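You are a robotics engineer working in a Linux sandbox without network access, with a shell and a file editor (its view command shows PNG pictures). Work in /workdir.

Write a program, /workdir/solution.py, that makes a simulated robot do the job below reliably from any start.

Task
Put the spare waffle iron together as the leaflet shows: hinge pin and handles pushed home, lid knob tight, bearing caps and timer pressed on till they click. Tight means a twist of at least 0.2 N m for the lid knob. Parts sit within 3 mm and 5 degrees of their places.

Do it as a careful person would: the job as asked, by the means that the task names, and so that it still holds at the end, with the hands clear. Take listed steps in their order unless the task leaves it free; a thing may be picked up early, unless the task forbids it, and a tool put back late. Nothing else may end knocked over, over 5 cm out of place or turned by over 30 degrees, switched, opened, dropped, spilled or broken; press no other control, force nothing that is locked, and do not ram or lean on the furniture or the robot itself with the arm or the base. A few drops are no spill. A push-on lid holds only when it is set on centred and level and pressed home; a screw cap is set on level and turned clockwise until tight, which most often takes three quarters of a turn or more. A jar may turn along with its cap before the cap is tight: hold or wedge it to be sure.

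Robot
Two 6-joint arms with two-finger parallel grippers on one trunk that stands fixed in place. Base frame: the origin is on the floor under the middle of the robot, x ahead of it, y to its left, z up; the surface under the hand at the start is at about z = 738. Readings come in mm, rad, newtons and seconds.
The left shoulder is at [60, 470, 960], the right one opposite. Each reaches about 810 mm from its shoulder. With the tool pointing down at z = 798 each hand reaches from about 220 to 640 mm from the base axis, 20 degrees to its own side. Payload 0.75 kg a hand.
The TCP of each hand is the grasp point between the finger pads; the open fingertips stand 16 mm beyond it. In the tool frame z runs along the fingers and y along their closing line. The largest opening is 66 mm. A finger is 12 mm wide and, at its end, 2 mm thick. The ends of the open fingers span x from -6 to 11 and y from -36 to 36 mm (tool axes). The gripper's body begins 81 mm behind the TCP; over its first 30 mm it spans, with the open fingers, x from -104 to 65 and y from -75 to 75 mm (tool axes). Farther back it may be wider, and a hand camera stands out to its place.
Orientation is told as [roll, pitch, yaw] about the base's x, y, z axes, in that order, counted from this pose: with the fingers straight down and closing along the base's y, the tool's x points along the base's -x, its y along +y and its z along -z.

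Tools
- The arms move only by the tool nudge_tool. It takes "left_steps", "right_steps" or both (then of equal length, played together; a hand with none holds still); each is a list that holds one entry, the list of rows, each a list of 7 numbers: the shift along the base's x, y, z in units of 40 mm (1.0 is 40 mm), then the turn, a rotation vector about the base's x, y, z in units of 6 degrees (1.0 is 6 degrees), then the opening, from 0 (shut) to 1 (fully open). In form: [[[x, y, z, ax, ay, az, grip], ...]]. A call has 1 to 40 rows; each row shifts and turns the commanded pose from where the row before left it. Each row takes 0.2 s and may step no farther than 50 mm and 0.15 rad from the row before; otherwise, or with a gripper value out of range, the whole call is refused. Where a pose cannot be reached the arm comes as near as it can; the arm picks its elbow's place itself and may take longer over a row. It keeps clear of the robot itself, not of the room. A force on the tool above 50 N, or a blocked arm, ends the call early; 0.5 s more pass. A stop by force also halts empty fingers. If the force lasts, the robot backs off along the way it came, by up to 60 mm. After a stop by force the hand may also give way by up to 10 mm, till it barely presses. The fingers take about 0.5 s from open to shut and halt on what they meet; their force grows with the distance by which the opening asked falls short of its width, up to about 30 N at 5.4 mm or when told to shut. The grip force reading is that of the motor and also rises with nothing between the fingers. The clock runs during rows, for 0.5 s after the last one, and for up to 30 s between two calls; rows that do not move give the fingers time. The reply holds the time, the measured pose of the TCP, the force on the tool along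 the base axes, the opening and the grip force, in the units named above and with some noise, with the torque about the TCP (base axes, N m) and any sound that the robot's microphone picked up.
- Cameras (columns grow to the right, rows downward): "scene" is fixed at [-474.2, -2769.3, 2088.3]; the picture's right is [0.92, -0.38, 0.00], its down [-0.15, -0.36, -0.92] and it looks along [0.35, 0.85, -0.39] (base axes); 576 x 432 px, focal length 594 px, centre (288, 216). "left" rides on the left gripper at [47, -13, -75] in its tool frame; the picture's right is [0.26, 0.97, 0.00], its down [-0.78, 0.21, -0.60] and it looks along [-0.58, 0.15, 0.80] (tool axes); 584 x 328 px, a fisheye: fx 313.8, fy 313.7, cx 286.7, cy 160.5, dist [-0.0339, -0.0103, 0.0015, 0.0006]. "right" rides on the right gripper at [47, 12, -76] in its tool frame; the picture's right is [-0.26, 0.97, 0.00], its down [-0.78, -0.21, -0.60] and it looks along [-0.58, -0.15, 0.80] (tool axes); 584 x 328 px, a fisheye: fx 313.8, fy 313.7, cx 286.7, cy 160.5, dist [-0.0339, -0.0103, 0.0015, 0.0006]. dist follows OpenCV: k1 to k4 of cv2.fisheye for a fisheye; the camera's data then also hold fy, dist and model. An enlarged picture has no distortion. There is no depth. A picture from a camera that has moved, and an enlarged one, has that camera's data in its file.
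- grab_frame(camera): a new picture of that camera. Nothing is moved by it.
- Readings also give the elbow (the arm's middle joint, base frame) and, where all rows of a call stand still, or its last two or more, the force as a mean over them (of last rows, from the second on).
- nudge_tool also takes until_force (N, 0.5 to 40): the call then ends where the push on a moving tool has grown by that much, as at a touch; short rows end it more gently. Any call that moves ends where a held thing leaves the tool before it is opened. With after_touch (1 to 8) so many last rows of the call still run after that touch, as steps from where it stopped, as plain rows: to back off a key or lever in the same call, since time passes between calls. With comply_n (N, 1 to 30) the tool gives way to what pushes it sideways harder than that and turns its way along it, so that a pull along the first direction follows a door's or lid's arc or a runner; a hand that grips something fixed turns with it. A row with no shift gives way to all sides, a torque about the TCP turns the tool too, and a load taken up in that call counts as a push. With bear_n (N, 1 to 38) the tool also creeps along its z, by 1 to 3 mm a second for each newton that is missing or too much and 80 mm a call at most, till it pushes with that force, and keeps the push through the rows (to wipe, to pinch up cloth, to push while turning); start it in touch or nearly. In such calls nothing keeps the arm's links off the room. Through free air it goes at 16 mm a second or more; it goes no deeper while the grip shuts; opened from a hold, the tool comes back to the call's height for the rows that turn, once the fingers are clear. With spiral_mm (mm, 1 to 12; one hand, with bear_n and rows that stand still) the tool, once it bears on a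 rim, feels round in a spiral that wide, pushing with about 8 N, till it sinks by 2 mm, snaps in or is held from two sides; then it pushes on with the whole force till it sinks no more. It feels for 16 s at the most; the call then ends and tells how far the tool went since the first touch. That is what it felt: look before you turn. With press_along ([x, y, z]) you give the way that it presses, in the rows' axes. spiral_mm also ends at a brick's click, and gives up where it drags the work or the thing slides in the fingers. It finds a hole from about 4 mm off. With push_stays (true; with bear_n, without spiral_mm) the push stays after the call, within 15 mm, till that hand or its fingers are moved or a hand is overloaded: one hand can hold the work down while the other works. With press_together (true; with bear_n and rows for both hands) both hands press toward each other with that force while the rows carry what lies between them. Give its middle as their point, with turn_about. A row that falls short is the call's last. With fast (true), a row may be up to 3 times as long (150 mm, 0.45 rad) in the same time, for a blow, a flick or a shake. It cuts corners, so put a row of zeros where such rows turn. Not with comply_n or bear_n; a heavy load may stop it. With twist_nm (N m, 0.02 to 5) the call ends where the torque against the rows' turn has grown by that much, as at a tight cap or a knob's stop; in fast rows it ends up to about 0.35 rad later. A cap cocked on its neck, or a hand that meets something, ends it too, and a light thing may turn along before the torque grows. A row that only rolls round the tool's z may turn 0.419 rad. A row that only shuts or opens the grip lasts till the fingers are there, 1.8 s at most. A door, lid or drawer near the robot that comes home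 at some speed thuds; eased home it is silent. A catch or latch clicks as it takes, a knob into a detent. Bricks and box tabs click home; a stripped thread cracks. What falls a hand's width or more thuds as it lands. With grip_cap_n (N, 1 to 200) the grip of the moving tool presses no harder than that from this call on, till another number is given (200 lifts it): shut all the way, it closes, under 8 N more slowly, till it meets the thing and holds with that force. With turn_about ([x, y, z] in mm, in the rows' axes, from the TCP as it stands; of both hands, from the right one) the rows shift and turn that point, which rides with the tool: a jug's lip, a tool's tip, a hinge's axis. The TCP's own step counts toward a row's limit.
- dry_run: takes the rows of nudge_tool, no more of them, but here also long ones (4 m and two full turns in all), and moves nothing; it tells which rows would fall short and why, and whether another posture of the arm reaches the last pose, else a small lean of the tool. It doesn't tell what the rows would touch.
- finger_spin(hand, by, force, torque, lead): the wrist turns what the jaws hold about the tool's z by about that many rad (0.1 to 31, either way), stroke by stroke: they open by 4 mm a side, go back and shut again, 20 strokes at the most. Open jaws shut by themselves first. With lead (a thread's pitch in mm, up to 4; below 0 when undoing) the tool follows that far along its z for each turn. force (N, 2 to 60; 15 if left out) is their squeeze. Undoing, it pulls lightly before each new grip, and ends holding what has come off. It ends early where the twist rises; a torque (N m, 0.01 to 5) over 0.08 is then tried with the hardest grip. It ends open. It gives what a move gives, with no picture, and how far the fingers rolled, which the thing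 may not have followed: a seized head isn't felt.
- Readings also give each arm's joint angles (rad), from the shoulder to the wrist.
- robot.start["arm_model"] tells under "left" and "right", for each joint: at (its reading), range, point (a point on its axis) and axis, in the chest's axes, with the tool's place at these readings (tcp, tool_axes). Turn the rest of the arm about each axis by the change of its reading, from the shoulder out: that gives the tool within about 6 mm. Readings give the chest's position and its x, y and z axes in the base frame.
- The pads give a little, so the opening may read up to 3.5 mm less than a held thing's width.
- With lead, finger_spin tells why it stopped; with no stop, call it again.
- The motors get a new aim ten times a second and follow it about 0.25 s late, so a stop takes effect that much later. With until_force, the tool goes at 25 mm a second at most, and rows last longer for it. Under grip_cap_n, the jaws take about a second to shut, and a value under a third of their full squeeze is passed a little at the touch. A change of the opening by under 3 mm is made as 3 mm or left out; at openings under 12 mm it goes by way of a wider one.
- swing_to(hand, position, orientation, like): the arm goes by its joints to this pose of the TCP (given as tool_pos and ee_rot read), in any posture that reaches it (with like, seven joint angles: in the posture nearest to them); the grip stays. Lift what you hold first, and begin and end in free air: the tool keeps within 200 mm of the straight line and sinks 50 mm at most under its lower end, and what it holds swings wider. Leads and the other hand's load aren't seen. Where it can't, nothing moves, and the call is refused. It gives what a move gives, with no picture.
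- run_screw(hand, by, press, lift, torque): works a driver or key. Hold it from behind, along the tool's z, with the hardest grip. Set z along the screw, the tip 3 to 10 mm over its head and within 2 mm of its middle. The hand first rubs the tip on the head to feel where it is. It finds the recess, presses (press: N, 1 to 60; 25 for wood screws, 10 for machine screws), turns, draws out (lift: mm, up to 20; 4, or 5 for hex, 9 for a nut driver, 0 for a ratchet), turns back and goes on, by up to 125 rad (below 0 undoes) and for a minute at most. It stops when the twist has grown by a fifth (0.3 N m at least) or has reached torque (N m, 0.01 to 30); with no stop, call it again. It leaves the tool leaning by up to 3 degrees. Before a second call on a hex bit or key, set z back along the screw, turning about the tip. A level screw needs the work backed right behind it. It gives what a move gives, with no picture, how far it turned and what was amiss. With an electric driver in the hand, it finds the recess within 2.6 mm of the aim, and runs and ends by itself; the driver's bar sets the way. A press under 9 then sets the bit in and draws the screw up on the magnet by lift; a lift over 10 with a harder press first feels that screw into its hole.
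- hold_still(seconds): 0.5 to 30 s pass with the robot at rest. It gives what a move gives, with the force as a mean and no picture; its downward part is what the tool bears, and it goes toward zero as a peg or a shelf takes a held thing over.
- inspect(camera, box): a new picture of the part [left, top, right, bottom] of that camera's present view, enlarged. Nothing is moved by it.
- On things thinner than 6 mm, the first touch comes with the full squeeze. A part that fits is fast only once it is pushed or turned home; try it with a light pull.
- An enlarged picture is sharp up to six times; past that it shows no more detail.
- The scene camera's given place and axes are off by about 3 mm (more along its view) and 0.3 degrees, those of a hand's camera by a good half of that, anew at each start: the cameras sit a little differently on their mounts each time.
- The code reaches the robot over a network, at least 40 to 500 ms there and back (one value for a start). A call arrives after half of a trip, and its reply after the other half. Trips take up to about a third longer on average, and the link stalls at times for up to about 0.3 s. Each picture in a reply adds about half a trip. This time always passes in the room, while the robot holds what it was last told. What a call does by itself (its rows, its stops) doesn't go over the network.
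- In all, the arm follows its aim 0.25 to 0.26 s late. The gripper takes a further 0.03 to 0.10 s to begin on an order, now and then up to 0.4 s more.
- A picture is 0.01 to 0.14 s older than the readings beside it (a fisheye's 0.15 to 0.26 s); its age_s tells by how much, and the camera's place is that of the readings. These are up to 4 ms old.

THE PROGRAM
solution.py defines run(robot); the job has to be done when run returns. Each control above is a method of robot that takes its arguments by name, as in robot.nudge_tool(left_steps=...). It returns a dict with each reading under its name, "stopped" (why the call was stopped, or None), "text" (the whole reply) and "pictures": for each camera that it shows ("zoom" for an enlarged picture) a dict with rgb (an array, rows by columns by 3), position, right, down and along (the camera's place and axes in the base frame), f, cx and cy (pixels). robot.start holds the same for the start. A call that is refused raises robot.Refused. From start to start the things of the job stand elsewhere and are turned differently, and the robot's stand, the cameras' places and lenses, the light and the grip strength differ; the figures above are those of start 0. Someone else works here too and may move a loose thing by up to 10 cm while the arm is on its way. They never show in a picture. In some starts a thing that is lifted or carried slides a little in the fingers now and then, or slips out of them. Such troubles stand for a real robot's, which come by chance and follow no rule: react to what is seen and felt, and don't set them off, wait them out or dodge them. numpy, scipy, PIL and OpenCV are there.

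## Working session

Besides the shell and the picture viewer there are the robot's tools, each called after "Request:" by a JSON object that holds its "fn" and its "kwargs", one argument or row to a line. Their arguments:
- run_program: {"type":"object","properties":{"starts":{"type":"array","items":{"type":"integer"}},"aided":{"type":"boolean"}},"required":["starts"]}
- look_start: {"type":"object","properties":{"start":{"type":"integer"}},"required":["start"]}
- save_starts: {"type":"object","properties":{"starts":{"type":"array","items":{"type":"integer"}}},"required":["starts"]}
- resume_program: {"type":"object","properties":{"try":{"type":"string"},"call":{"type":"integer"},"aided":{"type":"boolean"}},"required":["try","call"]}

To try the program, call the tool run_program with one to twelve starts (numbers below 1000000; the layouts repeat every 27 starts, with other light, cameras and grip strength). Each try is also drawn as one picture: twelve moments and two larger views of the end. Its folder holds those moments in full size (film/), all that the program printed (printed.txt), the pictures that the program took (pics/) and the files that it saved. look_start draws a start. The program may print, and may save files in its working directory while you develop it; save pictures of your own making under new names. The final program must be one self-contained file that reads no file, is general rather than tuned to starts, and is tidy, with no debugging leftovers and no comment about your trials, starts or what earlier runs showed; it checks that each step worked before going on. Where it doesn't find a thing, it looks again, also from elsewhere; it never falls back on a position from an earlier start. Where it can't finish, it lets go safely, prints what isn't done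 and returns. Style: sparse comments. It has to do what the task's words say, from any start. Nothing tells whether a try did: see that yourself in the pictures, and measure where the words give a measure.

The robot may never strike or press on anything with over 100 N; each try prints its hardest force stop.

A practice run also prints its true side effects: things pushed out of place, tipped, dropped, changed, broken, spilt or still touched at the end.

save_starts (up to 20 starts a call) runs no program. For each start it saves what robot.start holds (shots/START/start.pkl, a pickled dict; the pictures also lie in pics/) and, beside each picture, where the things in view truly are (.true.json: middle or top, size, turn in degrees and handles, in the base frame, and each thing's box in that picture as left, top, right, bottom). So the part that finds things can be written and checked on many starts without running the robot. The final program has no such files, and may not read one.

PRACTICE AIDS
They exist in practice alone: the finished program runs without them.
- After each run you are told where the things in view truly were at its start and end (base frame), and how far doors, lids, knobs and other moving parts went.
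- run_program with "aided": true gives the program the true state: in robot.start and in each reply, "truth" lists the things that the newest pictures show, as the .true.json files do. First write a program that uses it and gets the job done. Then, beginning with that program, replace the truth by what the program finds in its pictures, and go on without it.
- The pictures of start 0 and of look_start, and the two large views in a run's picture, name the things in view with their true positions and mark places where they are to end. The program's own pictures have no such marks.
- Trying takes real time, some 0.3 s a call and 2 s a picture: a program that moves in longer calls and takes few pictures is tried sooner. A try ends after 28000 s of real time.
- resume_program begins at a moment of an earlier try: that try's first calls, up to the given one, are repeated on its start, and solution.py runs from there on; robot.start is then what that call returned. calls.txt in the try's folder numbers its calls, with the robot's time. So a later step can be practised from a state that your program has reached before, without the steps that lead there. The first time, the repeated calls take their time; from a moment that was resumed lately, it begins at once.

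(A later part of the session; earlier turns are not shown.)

```bash
cd /workdir && grep -h JUDGE runs/046_start*/out.txt | cut -c1-420; cat tmp/k26.py; cat tmp/k0.py; cat exp14.py; sed -n '/def toppled/,/^class/p' src/g_find.py
```

```text
JUDGE drip pan       [-0.16  0.99 -0.  ] yaw 0.0 height 32.0
JUDGE bearing block  [ 0.22 -0.44  0.  ] yaw 0.0 height 40.0
JUDGE bearing block  [ 0.61  1.58 -0.  ] yaw 0.0 height 40.0
JUDGE housing        [-0.71  1.32  0.  ] yaw 0.0 height 49.0
JUDGE bearing cap    [ 0.22 -0.44 -0.  ] yaw 0.0 height 36.0
JUDGE bearing cap    [-0.76 -0.59 -0.  ] yaw 0.0 height 36.0
JUDGE handle         [-0.52  1.51 -1.  ] yaw 0.0 height 20.0
JUDGE eared grid     [-1.14  0.83  0.  ] yaw 1.0 height 25.0
JUDGE bossed grid    [0.26 1.39 0.  ] yaw 0.0 height 57.0
JUDGE lid            [-0.84  0.65 -1.  ] yaw 0.0 height 47.0
JUDGE hinge pin      [-0.35 -0.36 -2.  ] yaw 1.0 height 22.0
JUDGE lid knob       [ 1.63  1.86 -1.  ] yaw 0.0 height 21.0
JUDGE timer          [-1.03 -0.13 -1.  ] yaw 0.0 height 20.0
JUDGE handle         [-1.51  1.35 -1.  ] yaw 0.0 height 20.0
JUDGE drip pan       [-0.07 -1.    0.  ] yaw 0.0 height 32.0
JUDGE bearing block  [ 0.26 -1.49 -0.  ] yaw 0.0 height 40.0
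JUDGE bearing block  [ 0.33 -0.49 -0.  ] yaw 0.0 height 40.0
JUDGE housing        [-0.89  0.2   0.  ] yaw 0.0 height 49.0
JUDGE bearing cap    [ 0.74  1.42 -0.  ] yaw 0.0 height 36.0
JUDGE bearing cap    [-0.33  0.49 -0.  ] yaw 0.0 height 36.0
JUDGE handle         [-0.49 -0.38 -0.  ] yaw 0.0 height 20.0
JUDGE eared grid     [-1.    0.07  0.  ] yaw 0.0 height 25.0
JUDGE bossed grid    [0.34 1.37 0.  ] yaw -0.0 height 57.0
JUDGE lid            [-0.37 -0.33 -1.  ] yaw 0.0 height 47.0
JUDGE hinge pin      [-0.11  1.07 -5.  ] yaw -1.0 height 29.0
JUDGE lid knob       [ 1.21 -0.06 -0.  ] yaw -0.0 height 21.0
JUDGE timer          [-0.61  0.01 -1.  ] yaw 0.0 height 20.0
JUDGE handle         [-0.56 -1.38 -1.  ] yaw 0.0 height 20.0
JUDGE drip pan       [ 0.17 -0.98  0.  ] yaw 0.0 height 32.0
JUDGE bearing block  [ 0.09  1.08 -0.  ] yaw 0.0 height 40.0
JUDGE bearing block  [-0.27 -0.09  0.  ] yaw 0.0 height 40.0
JUDGE housing        [-0.39  0.05  0.  ] yaw 0.0 height 49.0
JUDGE bearing cap    [ 0.89 -0.91  1.  ] yaw 0.0 height 36.0
JUDGE bearing cap    [-0.27 -0.09  1.  ] yaw 1.0 height 36.0
JUDGE handle         [-0.7   0.26  0.  ] yaw 0.0 height 20.0
JUDGE eared grid     [-0.98 -0.17  0.  ] yaw 0.0 height 25.0
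JUDGE bossed grid    [-1.52  1.3   0.  ] yaw 0.0 height 58.0
JUDGE lid            [-1.5  -0.41  0.  ] yaw 0.0 height 46.0
JUDGE hinge pin      [-0.44 -0.42 -1.  ] yaw 1.0 height 22.0
JUDGE lid knob       [ 0.55  1.03 -0.  ] yaw -0.0 height 21.0
JUDGE timer          [-0.86 -0.12 -1.  ] yaw 0.0 height 20.0
JUDGE handle         [-1.68  0.09 -0.  ] yaw 0.0 height 20.0
JUDGE drip pan       [0.93 1.07 0.  ] yaw 0.0 height 32.0
JUDGE bearing block  [0.33 0.49 0.  ] yaw 0.0 height 40.0
JUDGE bearing block  [-0.67  0.42 -0.  ] yaw 0.0 height 40.0
JUDGE housing        [-0.96  0.8   0.  ] yaw 0.0 height 49.0
JUDGE bearing cap    [-0.33 -0.49  0.  ] yaw 0.0 height 36.0
JUDGE bearing cap    [-0.33 -0.49 -0.  ] yaw 0.0 height 36.0
JUDGE handle         [-0.49  0.38 -1.  ] yaw 0.0 height 20.0
JUDGE eared grid     [-2.06  0.86  0.  ] yaw 0.0 height 25.0
JUDGE bossed grid    [-1.51  1.31  0.  ] yaw 0.0 height 57.0
JUDGE lid            [-1.3  -0.73 -1.  ] yaw 0.0 height 47.0
JUDGE hinge pin      [-1.36 -0.22 -1.  ] yaw 0.0 height 21.0
JUDGE lid knob       [ 0.53  1.09 -1.  ] yaw 0.0 height 21.0
JUDGE timer          [-1.61 -0.08 -2.  ] yaw 0.0 height 20.0
JUDGE handle         [-1.35 -1.68 -1.  ] yaw 0.0 height 20.0
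JUDGE drip pan       [ 1.    0.07 -0.  ] yaw 0.0 height 32.0
JUDGE bearing block  [-0.47  1.51  0.  ] yaw 0.0 height 40.0
JUDGE bearing block  [-0.6  -0.58  0.  ] yaw 0.0 height 40.0
JUDGE housing        [-1.96  0.73  0.  ] yaw 0.0 height 49.0
JUDGE bearing cap    [-0.47  1.51  0.  ] yaw 0.0 height 36.0
JUDGE bearing cap    [0.6  0.58 0.  ] yaw -1.0 height 36.0
JUDGE handle         [-1.42 -0.68 -0.  ] yaw 0.0 height 20.0
JUDGE eared grid     [-2.13  1.86  0.  ] yaw 0.0 height 25.0
JUDGE bossed grid    [-731.61  255.59 -923.  ] yaw 0.0 height 162.0
JUDGE lid            [ 359.08    6.43 -136.  ] yaw 2.0 height 46.0
JUDGE hinge pin      [ 477.48  190.65 -136.  ] yaw 3.0 height 20.0
JUDGE lid knob       [ 240.52   86.99 -171.  ] yaw -0.0 height 21.0
JUDGE timer          [ 432.42   86.4  -172.  ] yaw -120.0 height 20.0
JUDGE handle         [ -1.42  -0.68 -32.  ] yaw 0.0 height 20.0
JUDGE drip pan       [1.   0.03 0.  ] yaw 0.0 height 32.0
JUDGE bearing block  [ 1.12 -0.73 -0.  ] yaw 0.0 height 40.0
JUDGE bearing block  [-0.92  0.2  -0.  ] yaw 0.0 height 40.0
JUDGE housing        [-1.99  0.36  0.  ] yaw 0.0 height 49.0
JUDGE bearing cap    [-0.12  0.76  1.  ] yaw 0.0 height 36.0
JUDGE bearing cap    [ 0.92 -0.2   1.  ] yaw 0.0 height 36.0
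JUDGE handle         [-1.89  0.65  0.  ] yaw 0.0 height 20.0
JUDGE eared grid     [-2.03  0.93  0.  ] yaw 0.0 height 25.0
JUDGE bossed grid    [-1.69  2.48  0.  ] yaw 0.0 height 58.0
JUDGE lid            [-1.43 -0.87  0.  ] yaw 0.0 height 46.0
JUDGE hinge pin      [-1.61 -0.11 -1.  ] yaw 0.0 height 22.0
JUDGE lid knob       [ 1.66  1.45 -0.  ] yaw 0.0 height 21.0
JUDGE timer          [-1.71 -0.04 -1.  ] yaw 0.0 height 20.0
JUDGE handle         [-1.82 -1.35  0.  ] yaw 0.0 height 20.0
JUDGE drip pan       [-0. -0.  0.] yaw 0.0 height 32.0
JUDGE bearing block  [ 0.61 -1.05 -0.  ] yaw 0.0 height 40.0
JUDGE bearing block  [ 0.38  1.19 -0.  ] yaw 0.0 height 40.0
JUDGE housing        [-1.68  0.48  0.  ] yaw 0.0 height 49.0
JUDGE bearing cap    [-0.61  1.05  0.  ] yaw -1.0 height 36.0
JUDGE bearing cap    [-0.38 -1.19 -0.  ] yaw 0.0 height 36.0
JUDGE handle         [-0.81 -0.36 -0.  ] yaw 0.0 height 20.0
JUDGE eared grid     [-1.98 -0.28  0.  ] yaw 0.0 height 25.0
JUDGE bossed grid    [-1.13  1.65  0.  ] yaw -0.0 height 57.0
JUDGE lid            [-1.83 -0.56  0.  ] yaw -1.0 height 46.0
JUDGE hinge pin      [-1.55  1.53 -1.  ] yaw 0.0 height 21.0
JUDGE lid knob       [-1.56  1.21 -0.  ] yaw 0.0 height 21.0
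JUDGE timer          [-2.03 -1.26 -1.  ] yaw -1.0 height 20.0
JUDGE handle         [-2.51 -2.61 -1.  ] yaw -1.0 height 20.0
JUDGE drip pan       [-0.98  1.02  0.  ] yaw 0.0 height 32.0
JUDGE bearing block  [0.03 0.38 0.  ] yaw 0.0 height 40.0
JUDGE bearing block  [ 0.01 -0.62 -0.  ] yaw 0.0 height 40.0
JUDGE housing        [-1.01 -0.7   0.  ] yaw 0.0 height 49.0
JUDGE bearing cap    [-0.03 -0.38  0.  ] yaw 0.0 height 36.0
JUDGE bearing cap    [ 0.01 -0.62  0.  ] yaw 0.0 height 36.0
JUDGE handle         [-0.96  0.16  0.  ] yaw 0.0 height 20.0
JUDGE eared grid     [-2.    0.03  0.  ] yaw 0.0 height 25.0
JUDGE bossed grid    [-1.42  1.41  0.  ] yaw -0.0 height 57.0
JUDGE lid            [-1.49 -0.06  0.  ] yaw 0.0 height 46.0
JUDGE hinge pin      [-1.26 -0.96 -1.  ] yaw 0.0 height 22.0
JUDGE lid knob       [ 1.41  0.6  -0.  ] yaw 0.0 height 21.0
JUDGE timer          [-0.74  0.01 -1.  ] yaw 0.0 height 20.0
JUDGE handle         [-0.96  0.16 -1.  ] yaw 0.0 height 20.0
JUDGE drip pan       [-0.07  1.   -0.  ] yaw 0.0 height 32.0
JUDGE bearing block  [-0.33 -0.49 -0.  ] yaw 0.0 height 40.0
JUDGE bearing block  [ 0.33  0.49 -0.  ] yaw 0.0 height 40.0
JUDGE housing        [-0.89 -0.2   0.  ] yaw 0.0 height 49.0
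JUDGE bearing cap    [-0.26 -1.49  1.  ] yaw 0.0 height 36.0
JUDGE bearing cap    [0.33 0.49 1.  ] yaw 0.0 height 36.0
JUDGE handle         [-0.49  0.38 -0.  ] yaw 0.0 height 20.0
JUDGE eared grid     [-1.07  0.93  0.  ] yaw 1.0 height 25.0
JUDGE bossed grid    [-1.46  1.36  0.  ] yaw -0.0 height 58.0
JUDGE lid            [-0.37  0.33  0.  ] yaw 0.0 height 46.0
JUDGE hinge pin      [-1.22 -2.21 -4.  ] yaw 0.0 height 27.0
JUDGE lid knob       [-0.4   1.82 -0.  ] yaw -0.0 height 21.0
JUDGE timer          [-0.61 -0.01 -0.  ] yaw 0.0 height 20.0
JUDGE handle         [-0.49  0.38 -0.  ] yaw 0.0 height 20.0
JUDGE drip pan       [-1.17  1.91  0.  ] yaw 0.0 height 32.0
JUDGE bearing block  [-0.35 -0.96  0.  ] yaw 0.0 height 40.0
JUDGE bearing block  [-0.35 -0.96 -0.  ] yaw 0.0 height 40.0
JUDGE housing        [-0.89  0.5   0.  ] yaw 0.0 height 49.0
JUDGE bearing cap    [ 0.43 -0.04 -0.  ] yaw 0.0 height 36.0
JUDGE bearing cap    [-0.65  0.87  0.  ] yaw 0.0 height 36.0
JUDGE handle         [-0.09 -0.75 -0.  ] yaw 0.0 height 20.0
JUDGE eared grid     [-1.99 -0.17  0.  ] yaw 0.0 height 25.0
JUDGE bossed grid    [-0.7   2.12  0.  ] yaw -0.0 height 57.0
JUDGE lid            [-1.3   0.34  0.  ] yaw 0.0 height 46.0
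JUDGE hinge pin      [-0.38  0.81 -3.  ] yaw 0.0 height 25.0
JUDGE lid knob       [2.26 2.16 0.  ] yaw -0.0 height 21.0
JUDGE timer          [-0.62  0.98 -1.  ] yaw 0.0 height 20.0
JUDGE handle         [-1.26  1.16 -1.  ] yaw 0.0 height 20.0
JUDGE drip pan       [-1.03  0.96  0.  ] yaw 0.0 height 32.0
JUDGE bearing block  [-0.12  0.76  0.  ] yaw 0.0 height 40.0
JUDGE bearing block  [ 0.12 -0.76  0.  ] yaw 0.0 height 40.0
JUDGE housing        [ 0.04 -0.57  0.  ] yaw 0.0 height 49.0
JUDGE bearing cap    [-0.12  0.76  0.  ] yaw 1.0 height 36.0
JUDGE bearing cap    [-0.12  0.76  0.  ] yaw 0.0 height 36.0
JUDGE handle         [ 0.18 -1.28  0.  ] yaw 0.0 height 20.0
JUDGE eared grid     [-0.03  1.    0.  ] yaw 0.0 height 25.0
JUDGE bossed grid    [0. 0. 0.] yaw 0.0 height 57.0
JUDGE lid            [-0.43 -0.83  0.  ] yaw 0.0 height 46.0
JUDGE hinge pin      [-0.65  0.92 -1.  ] yaw 0.0 height 21.0
JUDGE lid knob       [-0.31  0.91  0.  ] yaw -0.0 height 21.0
JUDGE timer          [-0.71 -0.01 -1.  ] yaw 0.0 height 20.0
JUDGE handle         [-0.82 -1.32 -1.  ] yaw 0.0 height 20.0
JUDGE drip pan       [-1.07  0.93  0.  ] yaw 0.0 height 32.0
JUDGE bearing block  [-0.33 -0.49 -0.  ] yaw 0.0 height 40.0
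JUDGE bearing block  [ 0.33  0.49 -0.  ] yaw 0.0 height 40.0
JUDGE housing        [ 1.11 -0.06  0.  ] yaw 0.0 height 49.0
JUDGE bearing cap    [0.33 0.49 1.  ] yaw 0.0 height 36.0
JUDGE bearing cap    [-0.67  0.42  1.  ] yaw 0.0 height 36.0
JUDGE handle         [ 1.58 -0.48  0.  ] yaw 0.0 height 20.0
JUDGE eared grid     [ 1.07 -0.93  0.  ] yaw -1.0 height 25.0
JUDGE bossed grid    [ 0.87 -2.69  0.  ] yaw -0.0 height 58.0
JUDGE lid            [ 0.83 -2.59  0.  ] yaw -1.0 height 46.0
JUDGE hinge pin      [ 0.67 -1.08 -2.  ] yaw 9.0 height 24.0
JUDGE lid knob       [-1.73 -0.89 -0.  ] yaw 0.0 height 21.0
JUDGE timer          [ 411.25  -12.31 -172.  ] yaw 170.0 height 20.0
JUDGE handle         [  1.58  -0.48 -32.  ] yaw 0.0 height 20.0
exec(open('/workdir/tmp/k0.py').read())
for s, kind, n in eval(sys.argv[1]):
    w = world(s); t0 = time.process_time()
    for arm in w.arms: w.rest(arm)
    w.plan_table(); p = w.of_kind(kind)[0]
    p.local = flat(*p.local[:2,3], 0, yaw_of(p.local)) @ toppled(kind)[n % len(toppled(kind))]
    try: w.stand_up(p); r = 'ok'
    except Trouble as e: r = e
    print(s, kind.name, n, r, w.calls, round(time.process_time() - t0), show(p.pose()), flush=True)
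import pickle,os,sys,glob,traceback
sys.path.insert(0,'/workdir')
from topview import truth_of
TR={s:truth_of(s) for s in range(27)}
src=''.join(open(f).read() for f in sorted(glob.glob('/workdir/src/[a-z]_*.py'))+['/workdir/src/dev_log.py','/workdir/src/dev_kin.py'])
D='/workdir/runs/tmp/'+os.environ.get('TAG','x'); os.makedirs(D,exist_ok=True); os.chdir(D); open('all.py','w').write(src)
exec(compile(src,'all.py','exec'))
Arm.learn=lambda self:None
Top=globals().get('Job',Workplace)
class Dev(Kin,Job): pass
class Fake:
    class Refused(Exception): pass
def world(s):
    f=Fake(); f.start=pickle.load(open(f'/workdir/shots/{s}/start.pkl','rb')); w=Dev(f)
    T=true_parts(dict(truth=TR[s])); zt=T[0][1][2,3]; w.table.local[2,3]=zt
    for k,P,t in T: w.parts.append(Part(w.belief,k,w.table,shifted(P,(0,0,-zt)),spread(3,3,.15,.05,.05,1)))
    w.leaflet=apply(w.of_kind(FRAME)[0].pose(),crust(corners(pm(260),(135,345),(0,275)),12.0))
    return w

def run(robot):
    w = Full(Spy(robot)); w.moves = []
    full_run(w, w.work)
def toppled(kind):
    """The ways in which a small part can lie other than upright, so far as they look different."""
    ways = {BLOCK: (ry, rx), CAP: (ry, rx), HANDLE: (rx,), KNOB: (rx,), TIMER: (rx, ry)}.get(kind, ())
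    turns = [about(k * np.pi / 2) for about in ways for k in (BOTH if kind is TIMER else (1,))]
    return [resting(kind, R) for R in turns + [rx(np.pi)] * (kind in (BLOCK, CAP, KNOB, TIMER))]


def colours(view):
    """How much each pixel is red, blue, dark, green, or none of these."""
    if not hasattr(view, "colours"):
        rgb = cv2.GaussianBlur(view.rgb.astype(np.float32), (0, 0), 1.0)
        light = rgb.mean(2)
        r, g, b = np.moveaxis(rgb + 8, 2, 0)
        bright = np.percentile(light[view.free], 85) if view.free.any() else 200
        red, blue, green = (np.clip(v, 0, 1) for v in (
            ((r - g) / r - 0.25) / 0.12, ((b - r) / b - 0.25) / 0.15, ((g - r) / g - 0.12) / 0.1 * (g > b)))
        vivid = np.maximum(red, blue)
        dark = np.clip((0.68 - light / bright) / 0.15, 0, 1) * (1 - vivid)
        view.colours = np.array([red, blue, dark, green, (1 - vivid) * (1 - dark)], np.float32)
    return view.colours


def paint(kind, P):
    """The colour of points on a part, or -1 where it tells nothing."""
    x, y, z = P.T
    if kind is FRAME:
        return np.where((abs(x - 140) < 20) & (abs(y + 72) < 18), RED, DARK)
    if kind is PIN:
        return np.where(y < -17, RED, -1)
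    if kind is TIMER:
        top = np.where((abs(x) < 16) & (abs(y - 6.5) < 6), GREEN, np.where(np.hypot(x, y + 9.4) < 3.5, RED, -1))
        return np.where(z > 18, np.where((abs(x) > 8) & (y < -4), PLAIN, top), PLAIN)
    return np.full(len(P), {BLOCK: BLUE, HANDLE: RED, CAP: DARK, KNOB: DARK, EARED: DARK, BOSSED: DARK}.get(kind, -1))


def some(rows, most):
    return rows[np.random.RandomState(0).permutation(len(rows))[:most]]


def tint(view, kind, C):
    """How well the colours in a view agree with a part at C."""
    P = some(kind.skin, 1500)
    uv = view.cam.pixels(apply(C, P))
    shown = view.inside(uv) & ~kind.shape.hides(P, inv(C)[:3, 3], -1.5)
    colour, (u, v) = paint(kind, P)[shown], uv[shown].round().astype(int).T
    agree = [min(1.0, colours(view)[c, v, u][colour == c].mean() * (3 if c == GREEN else 1))
             for c in np.unique(colour) if c >= 0 and (colour == c).sum() > 3]
    return np.mean(agree) if agree else 1.0


class Stencil:
```

```bash
cd /workdir && cat src/d_parts.py
```

```text
# ---------------------------------------------------------------- the parts, in mm from the middle of their foot

BOTH = (-1, 1)


def frame_shape(s):
    s.box(pm(170), pm(105), (2, 17.6), r=3)
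    s.prism(rectangle(pm(105.5), pm(95.5)), (17.6, 20.5), caps=(INNER, CREASE), sides=False)
    s.prism(rectangle(pm(101.5), pm(91.5))[::-1], (17.6, 20.5), caps=(INNER, CREASE), sides=False)
    s.solid(cuboid(pm(105.5), pm(95.5), (17.6, 20.5)), cuboid(pm(101.5), pm(91.5), (0, 50)))
    for x in (-150, 150):
        s.box(pm(14.8, x), pm(27.7), (17.6, 104), r=0.8, caps=(INNER, CREASE), solid=False)
        s.solid(cuboid(pm(14.8, x), pm(27.7), (17.6, 104)), cuboid(pm(8.2, x), pm(12.2), (90, 120)), r=1)
        s.prism(rectangle(pm(7, x), pm(11))[::-1], (90, 102.8), caps=(None, CREASE), sides=False)
        s.prism(rectangle(pm(8.2, x), pm(12.2))[::-1], (90, 104), caps=(None, CREASE), sides=False)
    s.patch(pm(22, 140), pm(20, -71.7), 18.1)
    s.ring(4, 19, (1, 0), (0, 1), centre=(-140, -72))


def pan_shape(s):
    for k in BOTH:
        for a, b, out in (((k * 100, -80), (k * 100, 80), k * EX), ((-90, k * 90), (90, k * 90), k * EY)):
            c, d = a - 2 * out[:2], b - 2 * out[:2]
            s.line((*a, 16.3), (*b, 16.3), out, EZ)
            s.line((*c, 16.3), (*d, 16.3), -out, EZ)
            s.line((*a, 0), (*b, 0), out, -EZ, r=3)
            s.line((*c, 2), (*d, 2), -out, EZ, INNER)
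        s.box(pm(22), pm(1.5, k * 88.5), (17, 32))
    s.solid(cuboid(pm(100), pm(90), (0, 16.3)), cuboid(pm(98), pm(88), (2, 50)), r=2)


def block_shape(s):
    half = [(19, 12), (19, 38.5), (17.5, 40), (12.9, 40), (11.4, 38.5), (11.4, 28)]
    s.prism(half + [(-y, z) for y, z in half[::-1]], pm(12), "x")
    s.box(pm(6.5), pm(10.5), (0, 12), caps=(CREASE, None))
    s.solid(cuboid(pm(12), pm(19), (12, 28)))
    for k in BOTH:
        s.solid(hull([(x, k * y, z) for x in pm(12) for y, z in half]))


def knuckle(s, y, z, keep):
    s.rod(9, y, (z, -116), "y")
    for end, k in zip(y, BOTH):
        s.ring(9, end, (1, 0), (0, k), centre=(z, -116), axis="y", keep=keep)
        s.ring(4.6, end, (-1, 0), (0, k), centre=(z, -116), axis="y")


def housing_shape(s):
    for radius, k in ((95, 1), (89.5, -1)):
        s.ring(radius, 26, (k, 0), (0, 1), keep=lambda P: np.abs(P[:, 0]) > 0.19)
    s.ring(95, 0.8, (1, 0), (0, -1), r=3)
    s.ring(88, 4, (-1, 0), (0, 1), INNER)
    s.rod(95, (3, 26), solid=False)
    s.solid(drum(95, (0, 26)), drum(89.5, (4, 99)), r=2)
    s.box((-168, -94), pm(11), (14.3, 26), skip=(1,))
    s.box((94, 180), pm(11), (14.3, 26), skip=(3,))
    s.box((180, 250), pm(7), (15, 25), skip=(3,))
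    for k in BOTH:
        for j in BOTH:
            s.line((j * 15.7, k * 88.5, 26), (j * 15.7, k * 93.5, 26), (-j, 0, 0), EZ)
        knuckle(s, pm(5.8, k * 21.8), 40, lambda P: P[:, 2] > -0.6)
        s.box((-121.5, -93), pm(5.5, k * 21.5), (15.5, 25), skip=(1,))


def cap_shape(s):
    s.box(pm(15.4), pm(24.4), (28, 36.2), r=1.5)
    for k in BOTH:
        s.box(pm(15.5), pm(5.55, k * 18.95), (0, 28), caps=(CREASE, None), solid=False, skip=(1 - k,))
        s.solid(cuboid(pm(15.5), pm(5.55, k * 18.95), (0, 28)), cuboid(pm(12.5), pm(19.5), (-5, 50)))
        for j in BOTH:
            s.line((j * 15.5, k * 13.4, 1), (j * 15.5, k * 13.4, 28), (j, 0, 0), (0, -k, 0))
            s.line((j * 12.5, k * 13.4, 1), (j * 12.5, k * 13.4, 28), (-j, 0, 0), (0, -k, 0))


def handle_shape(s):
    s.prism(rectangle(pm(12), (0, 20)), (-36.8, 29.5), "x")
    s.solid(cuboid((-36.8, 29.5), pm(12), (0, 20)), cuboid((-50, 20), pm(8), pm(6.1, 10)))
    s.box((29.5, 37), pm(12), (0, 20), r=2, skip=(3,))
    s.prism(rectangle(pm(8), pm(6.1, 10))[::-1], (-35.4, 20), "x", caps=(CREASE, None), sides=False)


def eared_shape(s):
    s.ring(87, 25, (1, 0), (0, 1), keep=lambda P: np.abs(P[:, 0]) > 0.16)
    s.ring(81.1, 25, (-1, 0), (0, 1))
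    s.ring(87, 0, (1, 0), (0, -1), r=1)
    s.rod(87, (2, 25), solid=False)
    s.solid(drum(87, (0, 25)), drum(81.1, (10, 99)), r=1)
    for k in BOTH:
        s.box(pm(14), pm(14, k * 101), (13.2, 25), skip=(1 - k,))
    for i in range(-3, 4):
        for j in range(-3, 4):
            if i * i + j * j <= 9:
                s.box(pm(6.15, i * 23), pm(6.15, j * 23), (10, 18), caps=(None, CREASE), sides=False)


def bossed_shape(s):
    s.ring(86.8, 15.2, (1, 0), (0, 1), r=1)
    s.ring(87, 6, (1, 0), (0, -1), r=1)
    s.rod(87, (7, 14), solid=False)
    s.solid(drum(87, (6, 15.2)), r=1.5)
    for radius, foot, top in ((11, 15.4, 37.3), (3.5, 37.4, 57.6)):
        s.rod(radius, (foot, top))
        s.ring(radius, top, (1, 0), (0, 1), r=0.6)
        s.ring(radius, foot, (1, 0), (0, 1), INNER)


def lid_shape(s):
    s.ring(94.4, 0, (1, 0), (0, -1))
    s.rod(95, (0.6, 24.7))
    s.ring(95, 24.7, (1, 0), (1, 1))
    s.ring(84, 34.4, (1, 1), (0.1, 1))
    s.solid(drum(84, (0, 34.4)))
    s.ring(4.5, 35, (-1, 0), (0, 1))
    s.box((40.5, 75), pm(11.7), (35, 46), caps=(None, CREASE))
    s.box((96, 250), pm(7.1), (17, 27), skip=(3,))
    knuckle(s, pm(15), 10, lambda P: P[:, 0] < 0.5)
    s.box((-110.4, -94), pm(15), (8, 19.5), skip=(1,))


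def pin_shape(s):
    s.box(pm(10), (-45, -15), (0, 20), r=2)
    s.rod(4, (-15, 44.5), (10, 0), "y")
    s.ring(4, 44.5, (1, 0), (0, 1), centre=(10, 0), axis="y", r=0.5)


def knob_shape(s):
    s.rod(15, (6.2, 18.6))
    s.ring(15, 18.6, (1, 0), (1, 1))
    s.ring(13.3, 21, (1, 1), (0, 1))
    s.ring(15, 6.2, (1, 0), (1, -1))
    s.solid(drum(13.3, (6, 21)))


def timer_shape(s):
    s.box(pm(24), pm(18), (10, 19.5), r=2)
    s.box(pm(24), pm(18), (0, 10), caps=(CREASE, None))
    s.patch(pm(19), (-1.4, 14.4), 19.7)
    s.ring(4.5, 20.5, (1, 0), (0, 1), centre=(0, -9.4))


class Kind:
    """turns: how many ways round it looks the same (0: any); centre: of its weight; weight: about, in N."""

    def __init__(self, name, draw, step, turns, centre, weight):
        self.name, self.turns, self.centre, self.weight = name, turns, vec(*centre), weight
        self.shape = Shape(step)
        draw(self.shape)
        self.shape.done()
        self.skin = self.shape.skin(3.0)
        self.coarse = thinned(self.skin, 9.0)
        self.field = 2.2 * self.shape.size + 80


FRAME = Kind("frame", frame_shape, 2.5, 1, (0, 0, 20), 12)
PAN = Kind("drip pan", pan_shape, 3, 2, (0, 0, 4), 1.4)
BLOCK = Kind("bearing block", block_shape, 1.5, 2, (0, 0, 21), 0.2)
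HOUSING = Kind("housing", housing_shape, 2.5, 1, (8, 0, 12), 5.5)
CAP = Kind("bearing cap", cap_shape, 1.5, 2, (0, 0, 22), 0.2)
HANDLE = Kind("handle", handle_shape, 1.5, 1, (2, 0, 10), 0.2)
EARED = Kind("eared grid", eared_shape, 3, 2, (0, 0, 10), 6.5)
BOSSED = Kind("bossed grid", bossed_shape, 2.5, 0, (0, 0, 10), 7.2)
LID = Kind("lid", lid_shape, 2.5, 1, (12, 0, 22), 5.5)
PIN = Kind("hinge pin", pin_shape, 1.5, 1, (0, -18, 10), 0.3)
KNOB = Kind("lid knob", knob_shape, 1.5, 0, (0, 0, 12), 0.1)
TIMER = Kind("timer", timer_shape, 1.5, 1, (0, 0, 12), 0.2)
```

```bash
cd /workdir && cat src/l_fit.py; cat src/dev_log.py
```

```text
# ---------------------------------------------------------------- bringing a part to its seat

class Seat:
    """Where a part belongs on its base; it goes in along way for depth mm, of which the hand leaves short."""

    def __init__(self, kind, base, local, depth, way=-EZ, mouth=(0, 0, 0), short=0.0, over=28):
        self.kind, self.base, self.local, self.depth, self.short = kind, base, local, depth, short
        self.local_way, self.mouth, self.over, self.part = way, vec(*mouth), over, None

    def way(self):
        return self.base.pose()[:3, :3] @ self.local_way

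    def across(self, angle):
        return rot(angle * self.way()) @ self.base.pose()[:3, :3] @ np.roll(self.local_way, 1)

    def pose(self, out=0.0):
        return shifted(self.base.pose() @ self.local, -out * self.way())

    def spot(self):
        return apply(self.pose(self.depth), self.mouth)

    def tool(self, out=0.0):
        """The pose of the tool that holds the part so far out."""
        return self.pose(out) @ inv(self.part.local)

    def out(self):
        return (self.pose() - self.part.pose())[:3, 3] @ self.way()

    def aside(self, point=(0, 0, 0)):
        off = apply(self.part.pose(), point) - apply(self.pose(), point)
        return off - (off @ self.way()) * self.way()

    def turned(self):
        D = inv(self.pose()) @ self.part.pose()
        yaw = wrap(yaw_of(D), 2 * np.pi / self.kind.turns) if self.kind.turns else 0
        return np.hypot(np.arccos(min(1.0, D[2, 2])), yaw) / DEG

    def holds(self, out, aside=4.0, turned=9.0):
        return self.out() < out and np.linalg.norm(self.aside()) < aside and self.turned() < turned


class Fitter(Workplace):
    def plan(self, seat, arms, grips):
        places = [(0, T) for T in alike(seat.kind, seat.pose(seat.short))]
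        return self.choose(arms, seat.part, grips, places, -(seat.depth - seat.short + 30) * seat.way())

    def relay(self, seat, arms, grips):
        """Lays a part down where a hand can take it straight to its seat."""
        part = seat.part
        yaw = yaw_of(inv(self.axes) @ seat.pose())
        rests = [flat(0, 0, 0, yaw + a * DEG) for a in ((0, -25, 25, -50, 50) if part.kind.turns else (0,))]
        giver = min(SIDE, key=lambda hand: outreach(hand, part.pose()))
        rate = lambda T: (abs(outreach(arms[0].hand, T) - 450) / 100 + max(0, outreach(giver, T) - 640) / 20
                          + np.linalg.norm((T - part.pose())[:2, 3]) / 400)
        places = sorted(((rate(T) - min(spare, 20) / 40, T) for spare, T in self.spots(part, rests, 25)),
                        key=lambda p: p[0])
        good = []
        for cost, T in places[:600:15]:
            if plan := self.as_if(part, T, lambda: self.plan(seat, arms, grips)):
                good += [(cost + plan[0], B) for B in alike(part.kind, T)[::1 if part.kind.turns else 4]]
        self.shift_to(part, self.arms, good)

    def fetch(self, seat, arms, grips=None):
        self.stand_up(seat.part)
        grips = grips or every_grip(seat.kind)
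        plan = self.plan(seat, arms, grips)
        if plan is None or plan[0] > 2.5:
            self.relay(seat, arms, grips)
            plan = self.plan(seat, arms, grips)
        if plan is None:
            raise Trouble(f"no way to bring the {seat.kind.name} to its seat")
        _, arm, grip, place = plan
        seat.local = inv(seat.base.pose()) @ shifted(place, seat.short * seat.way())
        self.take(arm, seat.part, grip)
        return arm

    def watch(self, eye, spot):
        """Brings a free hand to where its camera shows a spot."""
        arm = self.other(eye)
        if eye.watched is not None and np.linalg.norm(eye.watched - spot) < 30:
            return True
        around_spot = spot + 14 * np.vstack([np.eye(3), -np.eye(3)])
        screens = [(hand_shape(arm.width), inv(arm.pose()))] + [
            (p.shape, inv(p.pose())) for p in self.parts if p is not arm.held]
        for distances in ((230, 290), (360, 440), (540,)):
            rated = []
            for far in distances:
                for k, T in enumerate(self.viewpoints(eye, spot, far, (32, 22, 45))[:40:2]):
                    at = (T @ eye.eye.local)[:3, 3]
                    hidden = np.any([s.hides(apply(B, around_spot + 12 * unit(at - spot)), apply(B, at))
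                                     for s, B in screens], axis=0)
                    rated.append((hidden.mean() + 0.02 * k + far / 600, T))
            if self.go_to_any(eye, [T for _, T in sorted(rated, key=lambda r: r[0])]):
                eye.watched = spot
                return True
        return False

    def study(self, arm, seat, sway=0.5):
        """Measures the held part against the work, with both cameras."""
        part = arm.held
        self.doubt_hold(arm, sway * arm.hold.sway)
        seen = work_seen = False
        for view in self.pictures((arm, self.other(arm)), (seat.spot() + part.centre()) / 2, part.kind.field):
            seen |= bool(self.measure(view, part) if seen and part.kind in SMALL else self.measure_held(view, arm))
            work_seen |= self.measure_work(view)
        if not (seen and work_seen):
            raise Trouble(f"the {part.kind.name} is not seen against its seat")

    def look_over(self, arm, part):
        poses = self.viewpoints(arm, part.centre(), 190 + part.shape.size, (55, 40, 70))
        return self.go_to_any(arm, poses[self.belief.dice.randint(8):] + poses)

    def review(self, seat):
        """Measures a part that has been let go against the rest of the work, if need be from other places."""
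        part, seen = seat.part, False
        arms = sorted(self.arms, key=lambda a: gap(a.pose(), part.pose())[0])
        self.unsettle()
        for eyes in (arms, arms[:1], arms[1:]):
            if eyes is arms or self.look_over(eyes[0], part):
                for view in self.pictures(eyes, part.centre(), part.kind.field):
                    self.measure_work(view, part)
                    seen |= bool(self.measure(view, part) if seen else self.search(
                        view, [part], lambda k: part.loosen(spread(1, 1, 1, 0.8, 0.8, 0.8) * k * k)))
            if seen:
                return self.report(seat)
        raise self.lose(part)

    def find_work(self):
        for arm in self.arms[::-1] * 2:
            self.unsettle(2)
            if self.look_over(arm, self.frame) and self.measure_work(self.picture(arm), leeways=(3, 8, 20, 40)):
                return
            self.rest(arm)
        raise Trouble("the frame is not seen")

    def line_up(self, arm, seat):
        at = lambda out: seat.tool(seat.depth + out)
        self.make_way(arm, at(seat.over))
        self.watch(self.other(arm), seat.spot())
        self.study(arm, seat, 1.0)
        if gap(arm.pose(), at(seat.over))[0] > 18:
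            self.make_way(arm, at(seat.over))
        self.glide(arm, at(9), 5)
        self.settle(arm, lambda: at(7), 1.0, 3)
        self.study(arm, seat)
        self.glide(arm, at(4), 3)
        arm.touching = seat.base

    def enter(self, arm, seat):
        """Finds the mouth of the seat, if need be in hops around where it is seen."""
        for k in range(14):
            at = lambda out: shifted(seat.tool(seat.depth + out), 0.75 * np.sqrt(k) * seat.across(2.4 * k))
            if k:
                self.relax(arm)
                self.glide(arm, at(4), 2)
                if k % 4 == 1:
                    self.unsettle()
                    self.study(arm, seat, 1.5)
                self.settle(arm, lambda: at(3), 0.6, 2)
            if self.advance(arm, lambda: at(-6), seat.way(), 2.0, near=1.5, step=3.0) < 2.5:
                return True
        return False

    def wiggle(self, arm, seat):
        """Frees a part that has jammed on its way in."""
        T, pivot = seat.tool(seat.out() - 2), seat.spot() + seat.way() * (seat.depth - seat.out()) / 2
        sides = [seat.across(a) * min(1, a / 2, 2 * np.pi - a / 2) for a in np.arange(1, 25) * np.pi / 6]
        self.play(arm, [pose(pivot, rot(2 * DEG * d)) @ shifted(T, 1.5 * d - pivot) for d in sides], 2 * seat.way())

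    def slide_in(self, arm, seat, most_jams=3):
        """Pushes on gently, in stages, as the frame slides on the table under a few newtons."""
        jams, push = 0, 5.0 if seat.local_way[2] else 2.8
        while True:
            aim = seat.short if seat.out() < seat.short + 28 else seat.out() - 20
            self.advance(arm, lambda: seat.tool(aim), seat.way(), push, 0 if aim else 2.0, step=3.5)
            self.unsettle()
            self.study(arm, seat, 1.5)
            self.report(seat)
            if seat.out() < seat.short + (2.0 if seat.local_way[2] else 1.0):
                return True
            if seat.out() > aim + 3 * (aim > seat.short):
                jams += 1
                if jams > most_jams:
                    return False
                self.wiggle(arm, seat)

    def true_up(self, arm, seat, within, point=(0, 0, 0)):
        """Shifts a part that rests loosely on its seat to the middle of it."""
        arm.borne /= 3
        for _ in range(3):
            self.relax(arm)
            self.study(arm, seat, 1.0)
            self.report(seat)
            off = seat.aside(point)
            if np.linalg.norm(off) < within:
                break
            goal = shifted(arm.pose(), -off)
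            self.advance(arm, lambda: goal, -unit(off), 3.0, near=0.4, step=1.5)
            self.unsettle(0.5)

    def back_out(self, arm, seat):
        self.relax(arm)
        arm.borne = seat.kind.weight
        self.glide(arm, shifted(arm.pose(), (seat.out() - seat.depth - 15) * seat.way()), 3)
        arm.touching = None
        self.unsettle(3)

    def release(self, arm, seat):
        out = 0 if seat.local_way[2] else seat.out()
        aside = seat.aside() @ seat.base.pose()[:3, :3] * (arm.touching is None)
        local = shifted(seat.local, aside - out * seat.local_way)
        seat.part.fitted = True
        self.let_go(arm, seat.base, local, spread(*1.5 + 2 * np.abs(seat.local_way), 2, 2, 2))
        self.review(seat)

    def install(self, seat, arms, go_in, grips=None):
        """Fetches the part, brings it in by go_in(arm) and lets go of it."""
        if seat.part.fitted:
            return self.review(seat)
        arm = self.fetch(seat, arms, grips)
        try:
            for _ in range(3):
                self.line_up(arm, seat)
                if go_in(arm):
                    return self.release(arm, seat)
                self.back_out(arm, seat)
            raise Trouble(f"the {seat.kind.name} does not go in")
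        except Trouble:
            if arm.held and arm.touching and arm.has_hold():
                self.back_out(arm, seat)
            raise

    def sits(self, seat, *limits):
        """Whether a part is within some limits of its seat; a near miss is measured again from other places."""
        for arm in sorted(self.arms, key=lambda arm: outreach(arm.hand, seat.pose())):
            if not seat.holds(*limits) and seat.holds(*(limit + 3 for limit in limits)) and self.look_over(arm, seat.part):
                seat.part.loosen(spread(1, 1, 1, 0.8, 0.8, 0.8))
                self.review(seat)
        return seat.holds(*limits)

    def report(self, seat):
        pass

    def press(self, seat, presses, force):
        """Presses a part down with the fingertips till it clicks."""
        arm, grip = self.handiest(self.arms, seat.part, presses)
        clicks = self.clicks
        self.reach_for(arm, seat.part, grip)
        if self.clicks == clicks:
            self.advance(arm, lambda: seat.pose() @ grip.T, -EZ, force, force)
        self.relax(arm)
        self.draw_back(arm, grip.opening)
        seat.part.put(seat.base, seat.local, spread(0.6, 0.6, 1.0, 2, 2, 1))

    def poke(self, arm, seat, face):
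        """Pushes a part to its stop with the tips of the shut fingers."""
        _, grip = self.handiest([arm], seat.part, pokes_at(face - 5 * seat.local_way, seat.local_way))
        self.reach_for(arm, seat.part, grip)
        self.advance(arm, lambda: seat.pose(-7) @ grip.T, seat.way(), 2.8, step=3.0)
        self.relax(arm)
        self.glide(arm, shifted(arm.pose(), -8 * seat.way()), 4)
        self.draw_back(arm, 0)
        seat.part.put(seat.base, seat.local, spread(*0.8 + 3 * np.abs(seat.local_way), 2, 2, 2))
        self.review(seat)


import pickle, time, copy
np.set_printoptions(suppress=True, precision=2, linewidth=200)
OUT = open("out.txt", "w")
def say(*a):
    print(*a, file=OUT, flush=True)
NAMES = {'waffle iron frame': (FRAME, 0), 'drip pan': (PAN, 0), 'bearing block': (BLOCK, 0), 'iron housing': (HOUSING, -41), 'eared waffle grid': (EARED, 0),
         'bossed waffle grid': (BOSSED, 0), 'iron lid': (LID, -62.5), 'hinge pin': (PIN, 0), 'iron handle': (HANDLE, 0), 'bearing cap': (CAP, 0), 'lid knob': (KNOB, 0), 'clip-on timer': (TIMER, 0)}
def true_parts(reply):
    return [(NAMES[t['name']][0], flat(*t['centre'][:2], t['foot_top_z'][0], t['yaw'] * DEG) @ flat(NAMES[t['name']][1], 0, 0), t) for t in reply.get('truth', []) if t['name'] in NAMES]
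def show(T):
    return '(%.1f %.1f %.1f | %.1f %.1f %.1f)' % (*T[:3, 3], *Rotation.from_matrix(T[:3, :3]).as_euler('xyz', degrees=True))
class Spy:
    def __init__(self, robot):
        self.robot, self.start, self.Refused, self.n, self.truth, self.pic = robot, robot.start, robot.Refused, 0, true_parts(robot.start), None
    def __getattr__(self, name):
        def call(**kw):
            r = getattr(self.robot, name)(**kw); self.n += 1
            if r.get('truth'):
                new = true_parts(r)
                for k in {k for k, _, _ in new}:
                    mine, old = [t for t in new if t[0] is k], [t for t in self.truth if t[0] is k]
                    for t in mine:
                        if old: old.pop(int(np.argmin([gap(o[1], t[1])[0] for o in old])))
                    self.truth = [t for t in self.truth if t[0] is not k] + mine + old
            if r.get('pictures'): self.pic = list(r['pictures'].values())[0]
            extra = {k: v for k, v in r.items() if not k.startswith(("left_", "right_", "chest", "stopped in")) and k not in ("text", "pictures", "truth", "time", "head pan, tilt") and v is not None and 'times;' not in k and 'joints allow' not in k and k not in ('taken', 'stops so far')}
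            if extra: say('   !! call', self.n, name, str(extra)[:420])
            return r
        return call
class Logged:
    views = None
    def picture(self, arm, *a, **k):
        view = super().picture(arm, *a, **k)
        self.flush(); self.cur = (self.robot.n, view, [])
        if self.views is not None:
            self.views.append(dict(n=self.robot.n, hand=arm.hand, pic=self.robot.pic, reply={k: v for k, v in self.reply.items() if k not in ('pictures', 'truth')}, eye=arm.eye.pose(), truth=[(k.name, T) for k, T, t in self.robot.truth]))
        return view
    def flush(self):
        if getattr(self, 'cur', None):
            n, view, marks = self.cur
            im = (255 * (view.rgb / 255.) ** 0.75).astype(np.uint8); im[~view.free] = im[~view.free] // 2 + np.uint8([0, 0, 60])
            for uv, good in marks:
                for u in uv: cv2.circle(im, tuple(np.round(u * 8).astype(int)), 4, (0, 255, 0) if good else (255, 0, 255), -1, cv2.LINE_AA, 3)
            cv2.putText(im, '%d %s' % (n, view.arm.hand), (3, 14), 0, 0.5, (255, 255, 0))
            cv2.imwrite('v%04d.jpg' % n, im[..., ::-1], [cv2.IMWRITE_JPEG_QUALITY, 90]); self.cur = None
    def record(self, view, part, fit, good):
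        if getattr(self, 'cur', None) and self.cur[1] is view: self.cur[2].append((fit.trace().uv, good))
        name = part.kind.name if hasattr(part, 'kind') else 'fingers'
        err = ''
        ts = [T for k, T, t in self.robot.truth if hasattr(part, 'kind') and k is part.kind]
        if ts:
            P = part.pose(); T = min(ts, key=lambda T: np.linalg.norm(T[:3, 3] - P[:3, 3]))
            err = 'err %s %.1f' % (P[:3, 3] - T[:3, 3], wrap(yaw_of(P) - yaw_of(T), 2 * np.pi / part.kind.turns if part.kind.turns else 1e-9) / DEG)
        say('    v%d %s %-13s %s m%.2f n%3d s%4.1f d%s %s' % (self.robot.n, view.arm.hand[0], name, 'ok ' if good else 'BAD', fit.match, fit.shown, fit.strain, show(inv(fit.C0) @ fit.C), err))
    def noted(self, view, trials):
        for t in sorted(trials, key=lambda t: -t.rank)[:4]:
            fit, kind = t.fit, t.kind
            if t.rank > 0.3:
                P = view.arm.eye.pose() @ fit.C
                k, B, _ = min(self.robot.truth, key=lambda t: np.linalg.norm(t[1][:2, 3] - P[:2, 3]), default=(kind, P, 0))
                say('      try v%d %-13s r%.2f %s m%.2f n%3d s%4.1f tint %.2f sh%s f%s at %s  true %s %.0f mm %.0f deg' % (self.robot.n, kind.name, t.rank, 'GOOD' if t.good else 'no  ', fit.match, fit.shown, fit.strain, tint(view, kind, fit.C), *by_pieces(fit, kind), P[:2, 3].round(), k.name, np.linalg.norm(B[:2, 3] - P[:2, 3]), wrap(yaw_of(P) - yaw_of(B), 2 * np.pi / (kind.turns or 99)) / DEG))
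    def noted_end(self, view, part, k, pixels, shown):
        say('      end v%d k%d px %.0f shown %.2f sense %.2f' % (self.robot.n, k, pixels, shown, part.sense))
    def advanced(self, arm, goal, way, force):
        say('      adv c%d %s F%.1f left %.1f off %s w%.1f f%s dq%s' % (self.robot.n, arm.hand[0], force, (goal()[:3, 3] - arm.pose()[:3, 3]) @ way, show(pose(arm.pose()[:3, 3] - goal()[:3, 3], arm.pose()[:3, :3] @ goal()[:3, :3].T)), arm.width, arm.force.round(), ((arm.aim + arm.sag(arm.q) - arm.q) / DEG).round(1)))
    def take(self, arm, part, grip):
        T = part.pose() @ grip.T
        say('== take', part.kind.name, arm.hand, 'c%d r %.0f tilt %.0f slant %.0f' % (self.robot.n, np.linalg.norm((T[:3, 3] - shoulder(arm.hand))[:2]), np.arccos(-T[2, 2] * .99999) / DEG, grip.slant / DEG))
        super().take(arm, part, grip)
        say('   held w%.1f' % arm.width, show(inv(pose(PAD)) @ part.local @ grip.shut @ pose(PAD)))
    moves = None
    def send(self, plans, **how):
        r = super().send(plans, **how)
        if self.moves is not None:
            for arm in plans:
                self.moves.append(dict(n=self.robot.n, hand=arm.hand, q=arm.q.copy(), aim=arm.aim.copy(), side=arm.side.copy(), load=arm.load(arm.q), free=arm.touching is None and r, bias=arm.bias.copy(), force=arm.force, moment=np.array(self.reply[arm.hand + '_moment']), sag=arm.sag(arm.q), pushing=arm.pushing))
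        return r

def save_state(w, name):
    robot, w.robot, cur, w.cur, views, w.views = w.robot, None, getattr(w, 'cur', None), None, w.views, None
    kinds = {id(k): n for n, k in globals().items() if isinstance(k, Kind)}; shapes = {id(k.shape): n for n, k in globals().items() if isinstance(k, Kind)}
    class P(pickle.Pickler):
        def persistent_id(self, o):
            if id(o) in kinds: return ('k', kinds[id(o)])
            if id(o) in shapes: return ('s', shapes[id(o)])
            if isinstance(o, type) and globals().get(o.__name__) is o: return ('c', o.__name__)
    with open('state_%s_%d.pkl' % (name, robot.n), 'wb') as f: P(f).dump({k: v for k, v in w.__dict__.items() if k not in ('moves', 'reply')})
    say('## saved', name, robot.n)
    w.robot, w.cur, w.views = robot, cur, views
def load_state(cls, robot, blob, n):
    import io, base64, zlib
    class U(pickle.Unpickler):
        def persistent_load(self, p):
            return globals()[p[1]].shape if p[0] == 's' else globals()[p[1]]
    w = cls.__new__(cls); w.__dict__.update(U(io.BytesIO(zlib.decompress(base64.b64decode(blob)))).load()); w.robot = Spy(robot); w.robot.n = n
    return w
def truth_init(w):
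    zt = w.robot.truth[0][1][2, 3]
    for k, T, t in w.robot.truth:
        w.parts.append(Part(w.belief, k, w.table, shifted(T, (0, 0, -zt)), spread(3, 3, 0.15, 0.05, 0.05, 1)))
    w.leaflet = apply(w.of_kind(FRAME)[0].pose(), crust(corners(pm(260), (135, 345), (0, 275)), 12.0))
    for arm in w.arms: w.rest(arm)
    for arm in w.arms: w.calibrate_mount(arm)
    for arm, spots in ((w.right, ((600, -170), (380, -150), (690, -640), (390, -560))), (w.left, ((600, -100), (380, -80), (400, 230), (680, 380)))):
        for spot in spots:
            w.go_to_any(arm, w.viewpoints(arm, vec(*spot, 740), 450, (70, 60, 50), (290, 150)))
            w.measure_all(w.picture(arm), within=620)
        w.rest(arm)
def finish(w):
    w.flush(); pickle.dump(w.moves, open('moves.pkl', 'wb'))
    if w.views is not None: pickle.dump(w.views, open('views.pkl', 'wb'))
def _report(self, seat):
    tr = ''; part = seat.part
    ts = [t for k, T, t in self.robot.truth if k is part.kind]
    if ts:
        t = min(ts, key=lambda t: np.linalg.norm(np.array(t['centre']) - part.centre()))
        tr = 'truth %s z%s yaw %s' % (t['centre'], t['foot_top_z'], t['yaw'])
    say('   REPORT c%d' % self.robot.n, part.kind.name, 'vs seat', show(inv(seat.pose()) @ part.pose()), tr)
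Logged.report = _report
def _troubled(self, t):
    import traceback
    say('TROUBLE c%d' % self.robot.n, repr(t), '|', ' '.join(f.name for f in traceback.extract_tb(t.__traceback__)[1:]))
Logged.troubled = _troubled
class Full(Logged, Job):
    def look_at(self, arm, at, d):
        say('=== look', arm.hand, at.round(), 'turn', self.turn, 'c%d cpu %.0f' % (self.robot.n, time.process_time()), [k.name for k in self.missing()])
        super().look_at(arm, at, d)
    def lose(self, part):
        say('LOST c%d' % self.robot.n, part.kind.name); return super().lose(part)
    def steps(self):
        st = super().steps()
        if not hasattr(self, 'seats'): self.seats = [s for _, s in st]
        return [(f, s) for (f, _), s in zip(st, self.seats)]
    def attempt(self, action, most):
        say('#### attempt done=%d' % self.done, (ORDER + (FRAME,))[self.done].name if self.frame.fitted else 'table', 'c%d t%.0f cpu%.0f' % (self.robot.n, self.reply['time'], time.process_time()))
        save_state(self, 's%d' % self.done if self.frame.fitted else 'table')
        return super().attempt(action, most)
    def go_on(self):
        if not self.frame.fitted: self.attempt(self.prepare, 8)
        steps = self.steps(); self.assemble(steps[self.done:]); self.check_over(steps)
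def judge(w):
    """the true state against the seats"""
    w.robot.grab_frame(camera='scene')
    F = [T for k, T, t in w.robot.truth if k is FRAME][0]; ideal = {}
    for s in getattr(w, 'seats', []):
        B = (F if s.base is w.frame else ideal[s.base.kind]) @ s.local; ideal[s.kind] = B
        _, T, t = min([t for t in w.robot.truth if t[0] is s.kind], key=lambda t: gap(t[1], B)[0])
        D = inv(B) @ T
        say('JUDGE %-14s %s yaw %.1f height %.1f' % (s.kind.name, apply(D, s.kind.shape.middle) - s.kind.shape.middle, wrap(yaw_of(D), 2 * np.pi / (s.kind.turns or 9999)) / DEG, t['foot_top_z'][1] - t['foot_top_z'][0]))
def full_run(w, action):
    import traceback
    try:
        action(); say('FINISHED')
    except Exception:
        traceback.print_exc(file=OUT); say('FAILED')
    try:
        w.stand_back(); judge(w)
    except Exception:
        traceback.print_exc(file=OUT)
    finish(w)
def run_steps(w, first, last):
    w.frame.fitted = True
    if not hasattr(w, 'seats'): w.seats = [s for _, s in w.steps()]
    for k, (step, _) in enumerate(w.steps()):
        if first <= k <= last:
            say('#### step', k, step.__name__, 'c%d t%.0f cpu%.0f' % (w.robot.n, w.reply['time'], time.process_time()))
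            w.do_step(step, w.seats[k]); save_state(w, 's%d' % (k + 1))
def patch(w):
    for k, v in dict(clicks=0, pops=0, lost=[], turn=0, leads=[], handled=[]).items(): w.__dict__.setdefault(k, v)
    for p in w.parts:
        for k, v in dict(trust=3, sense=1, rested=p.local).items(): p.__dict__.setdefault(k, v)
    if not hasattr(w, 'probe'): w.probe = Part(w.belief, KNOB, w.table, np.eye(4), np.zeros((6, 6)))
    for arm in w.arms:
        arm.eased = arm.watched = None; arm.slipped = False
        if not hasattr(arm, 'borne'): arm.borne, arm.borne_at = 0.0, np.zeros(3)
```

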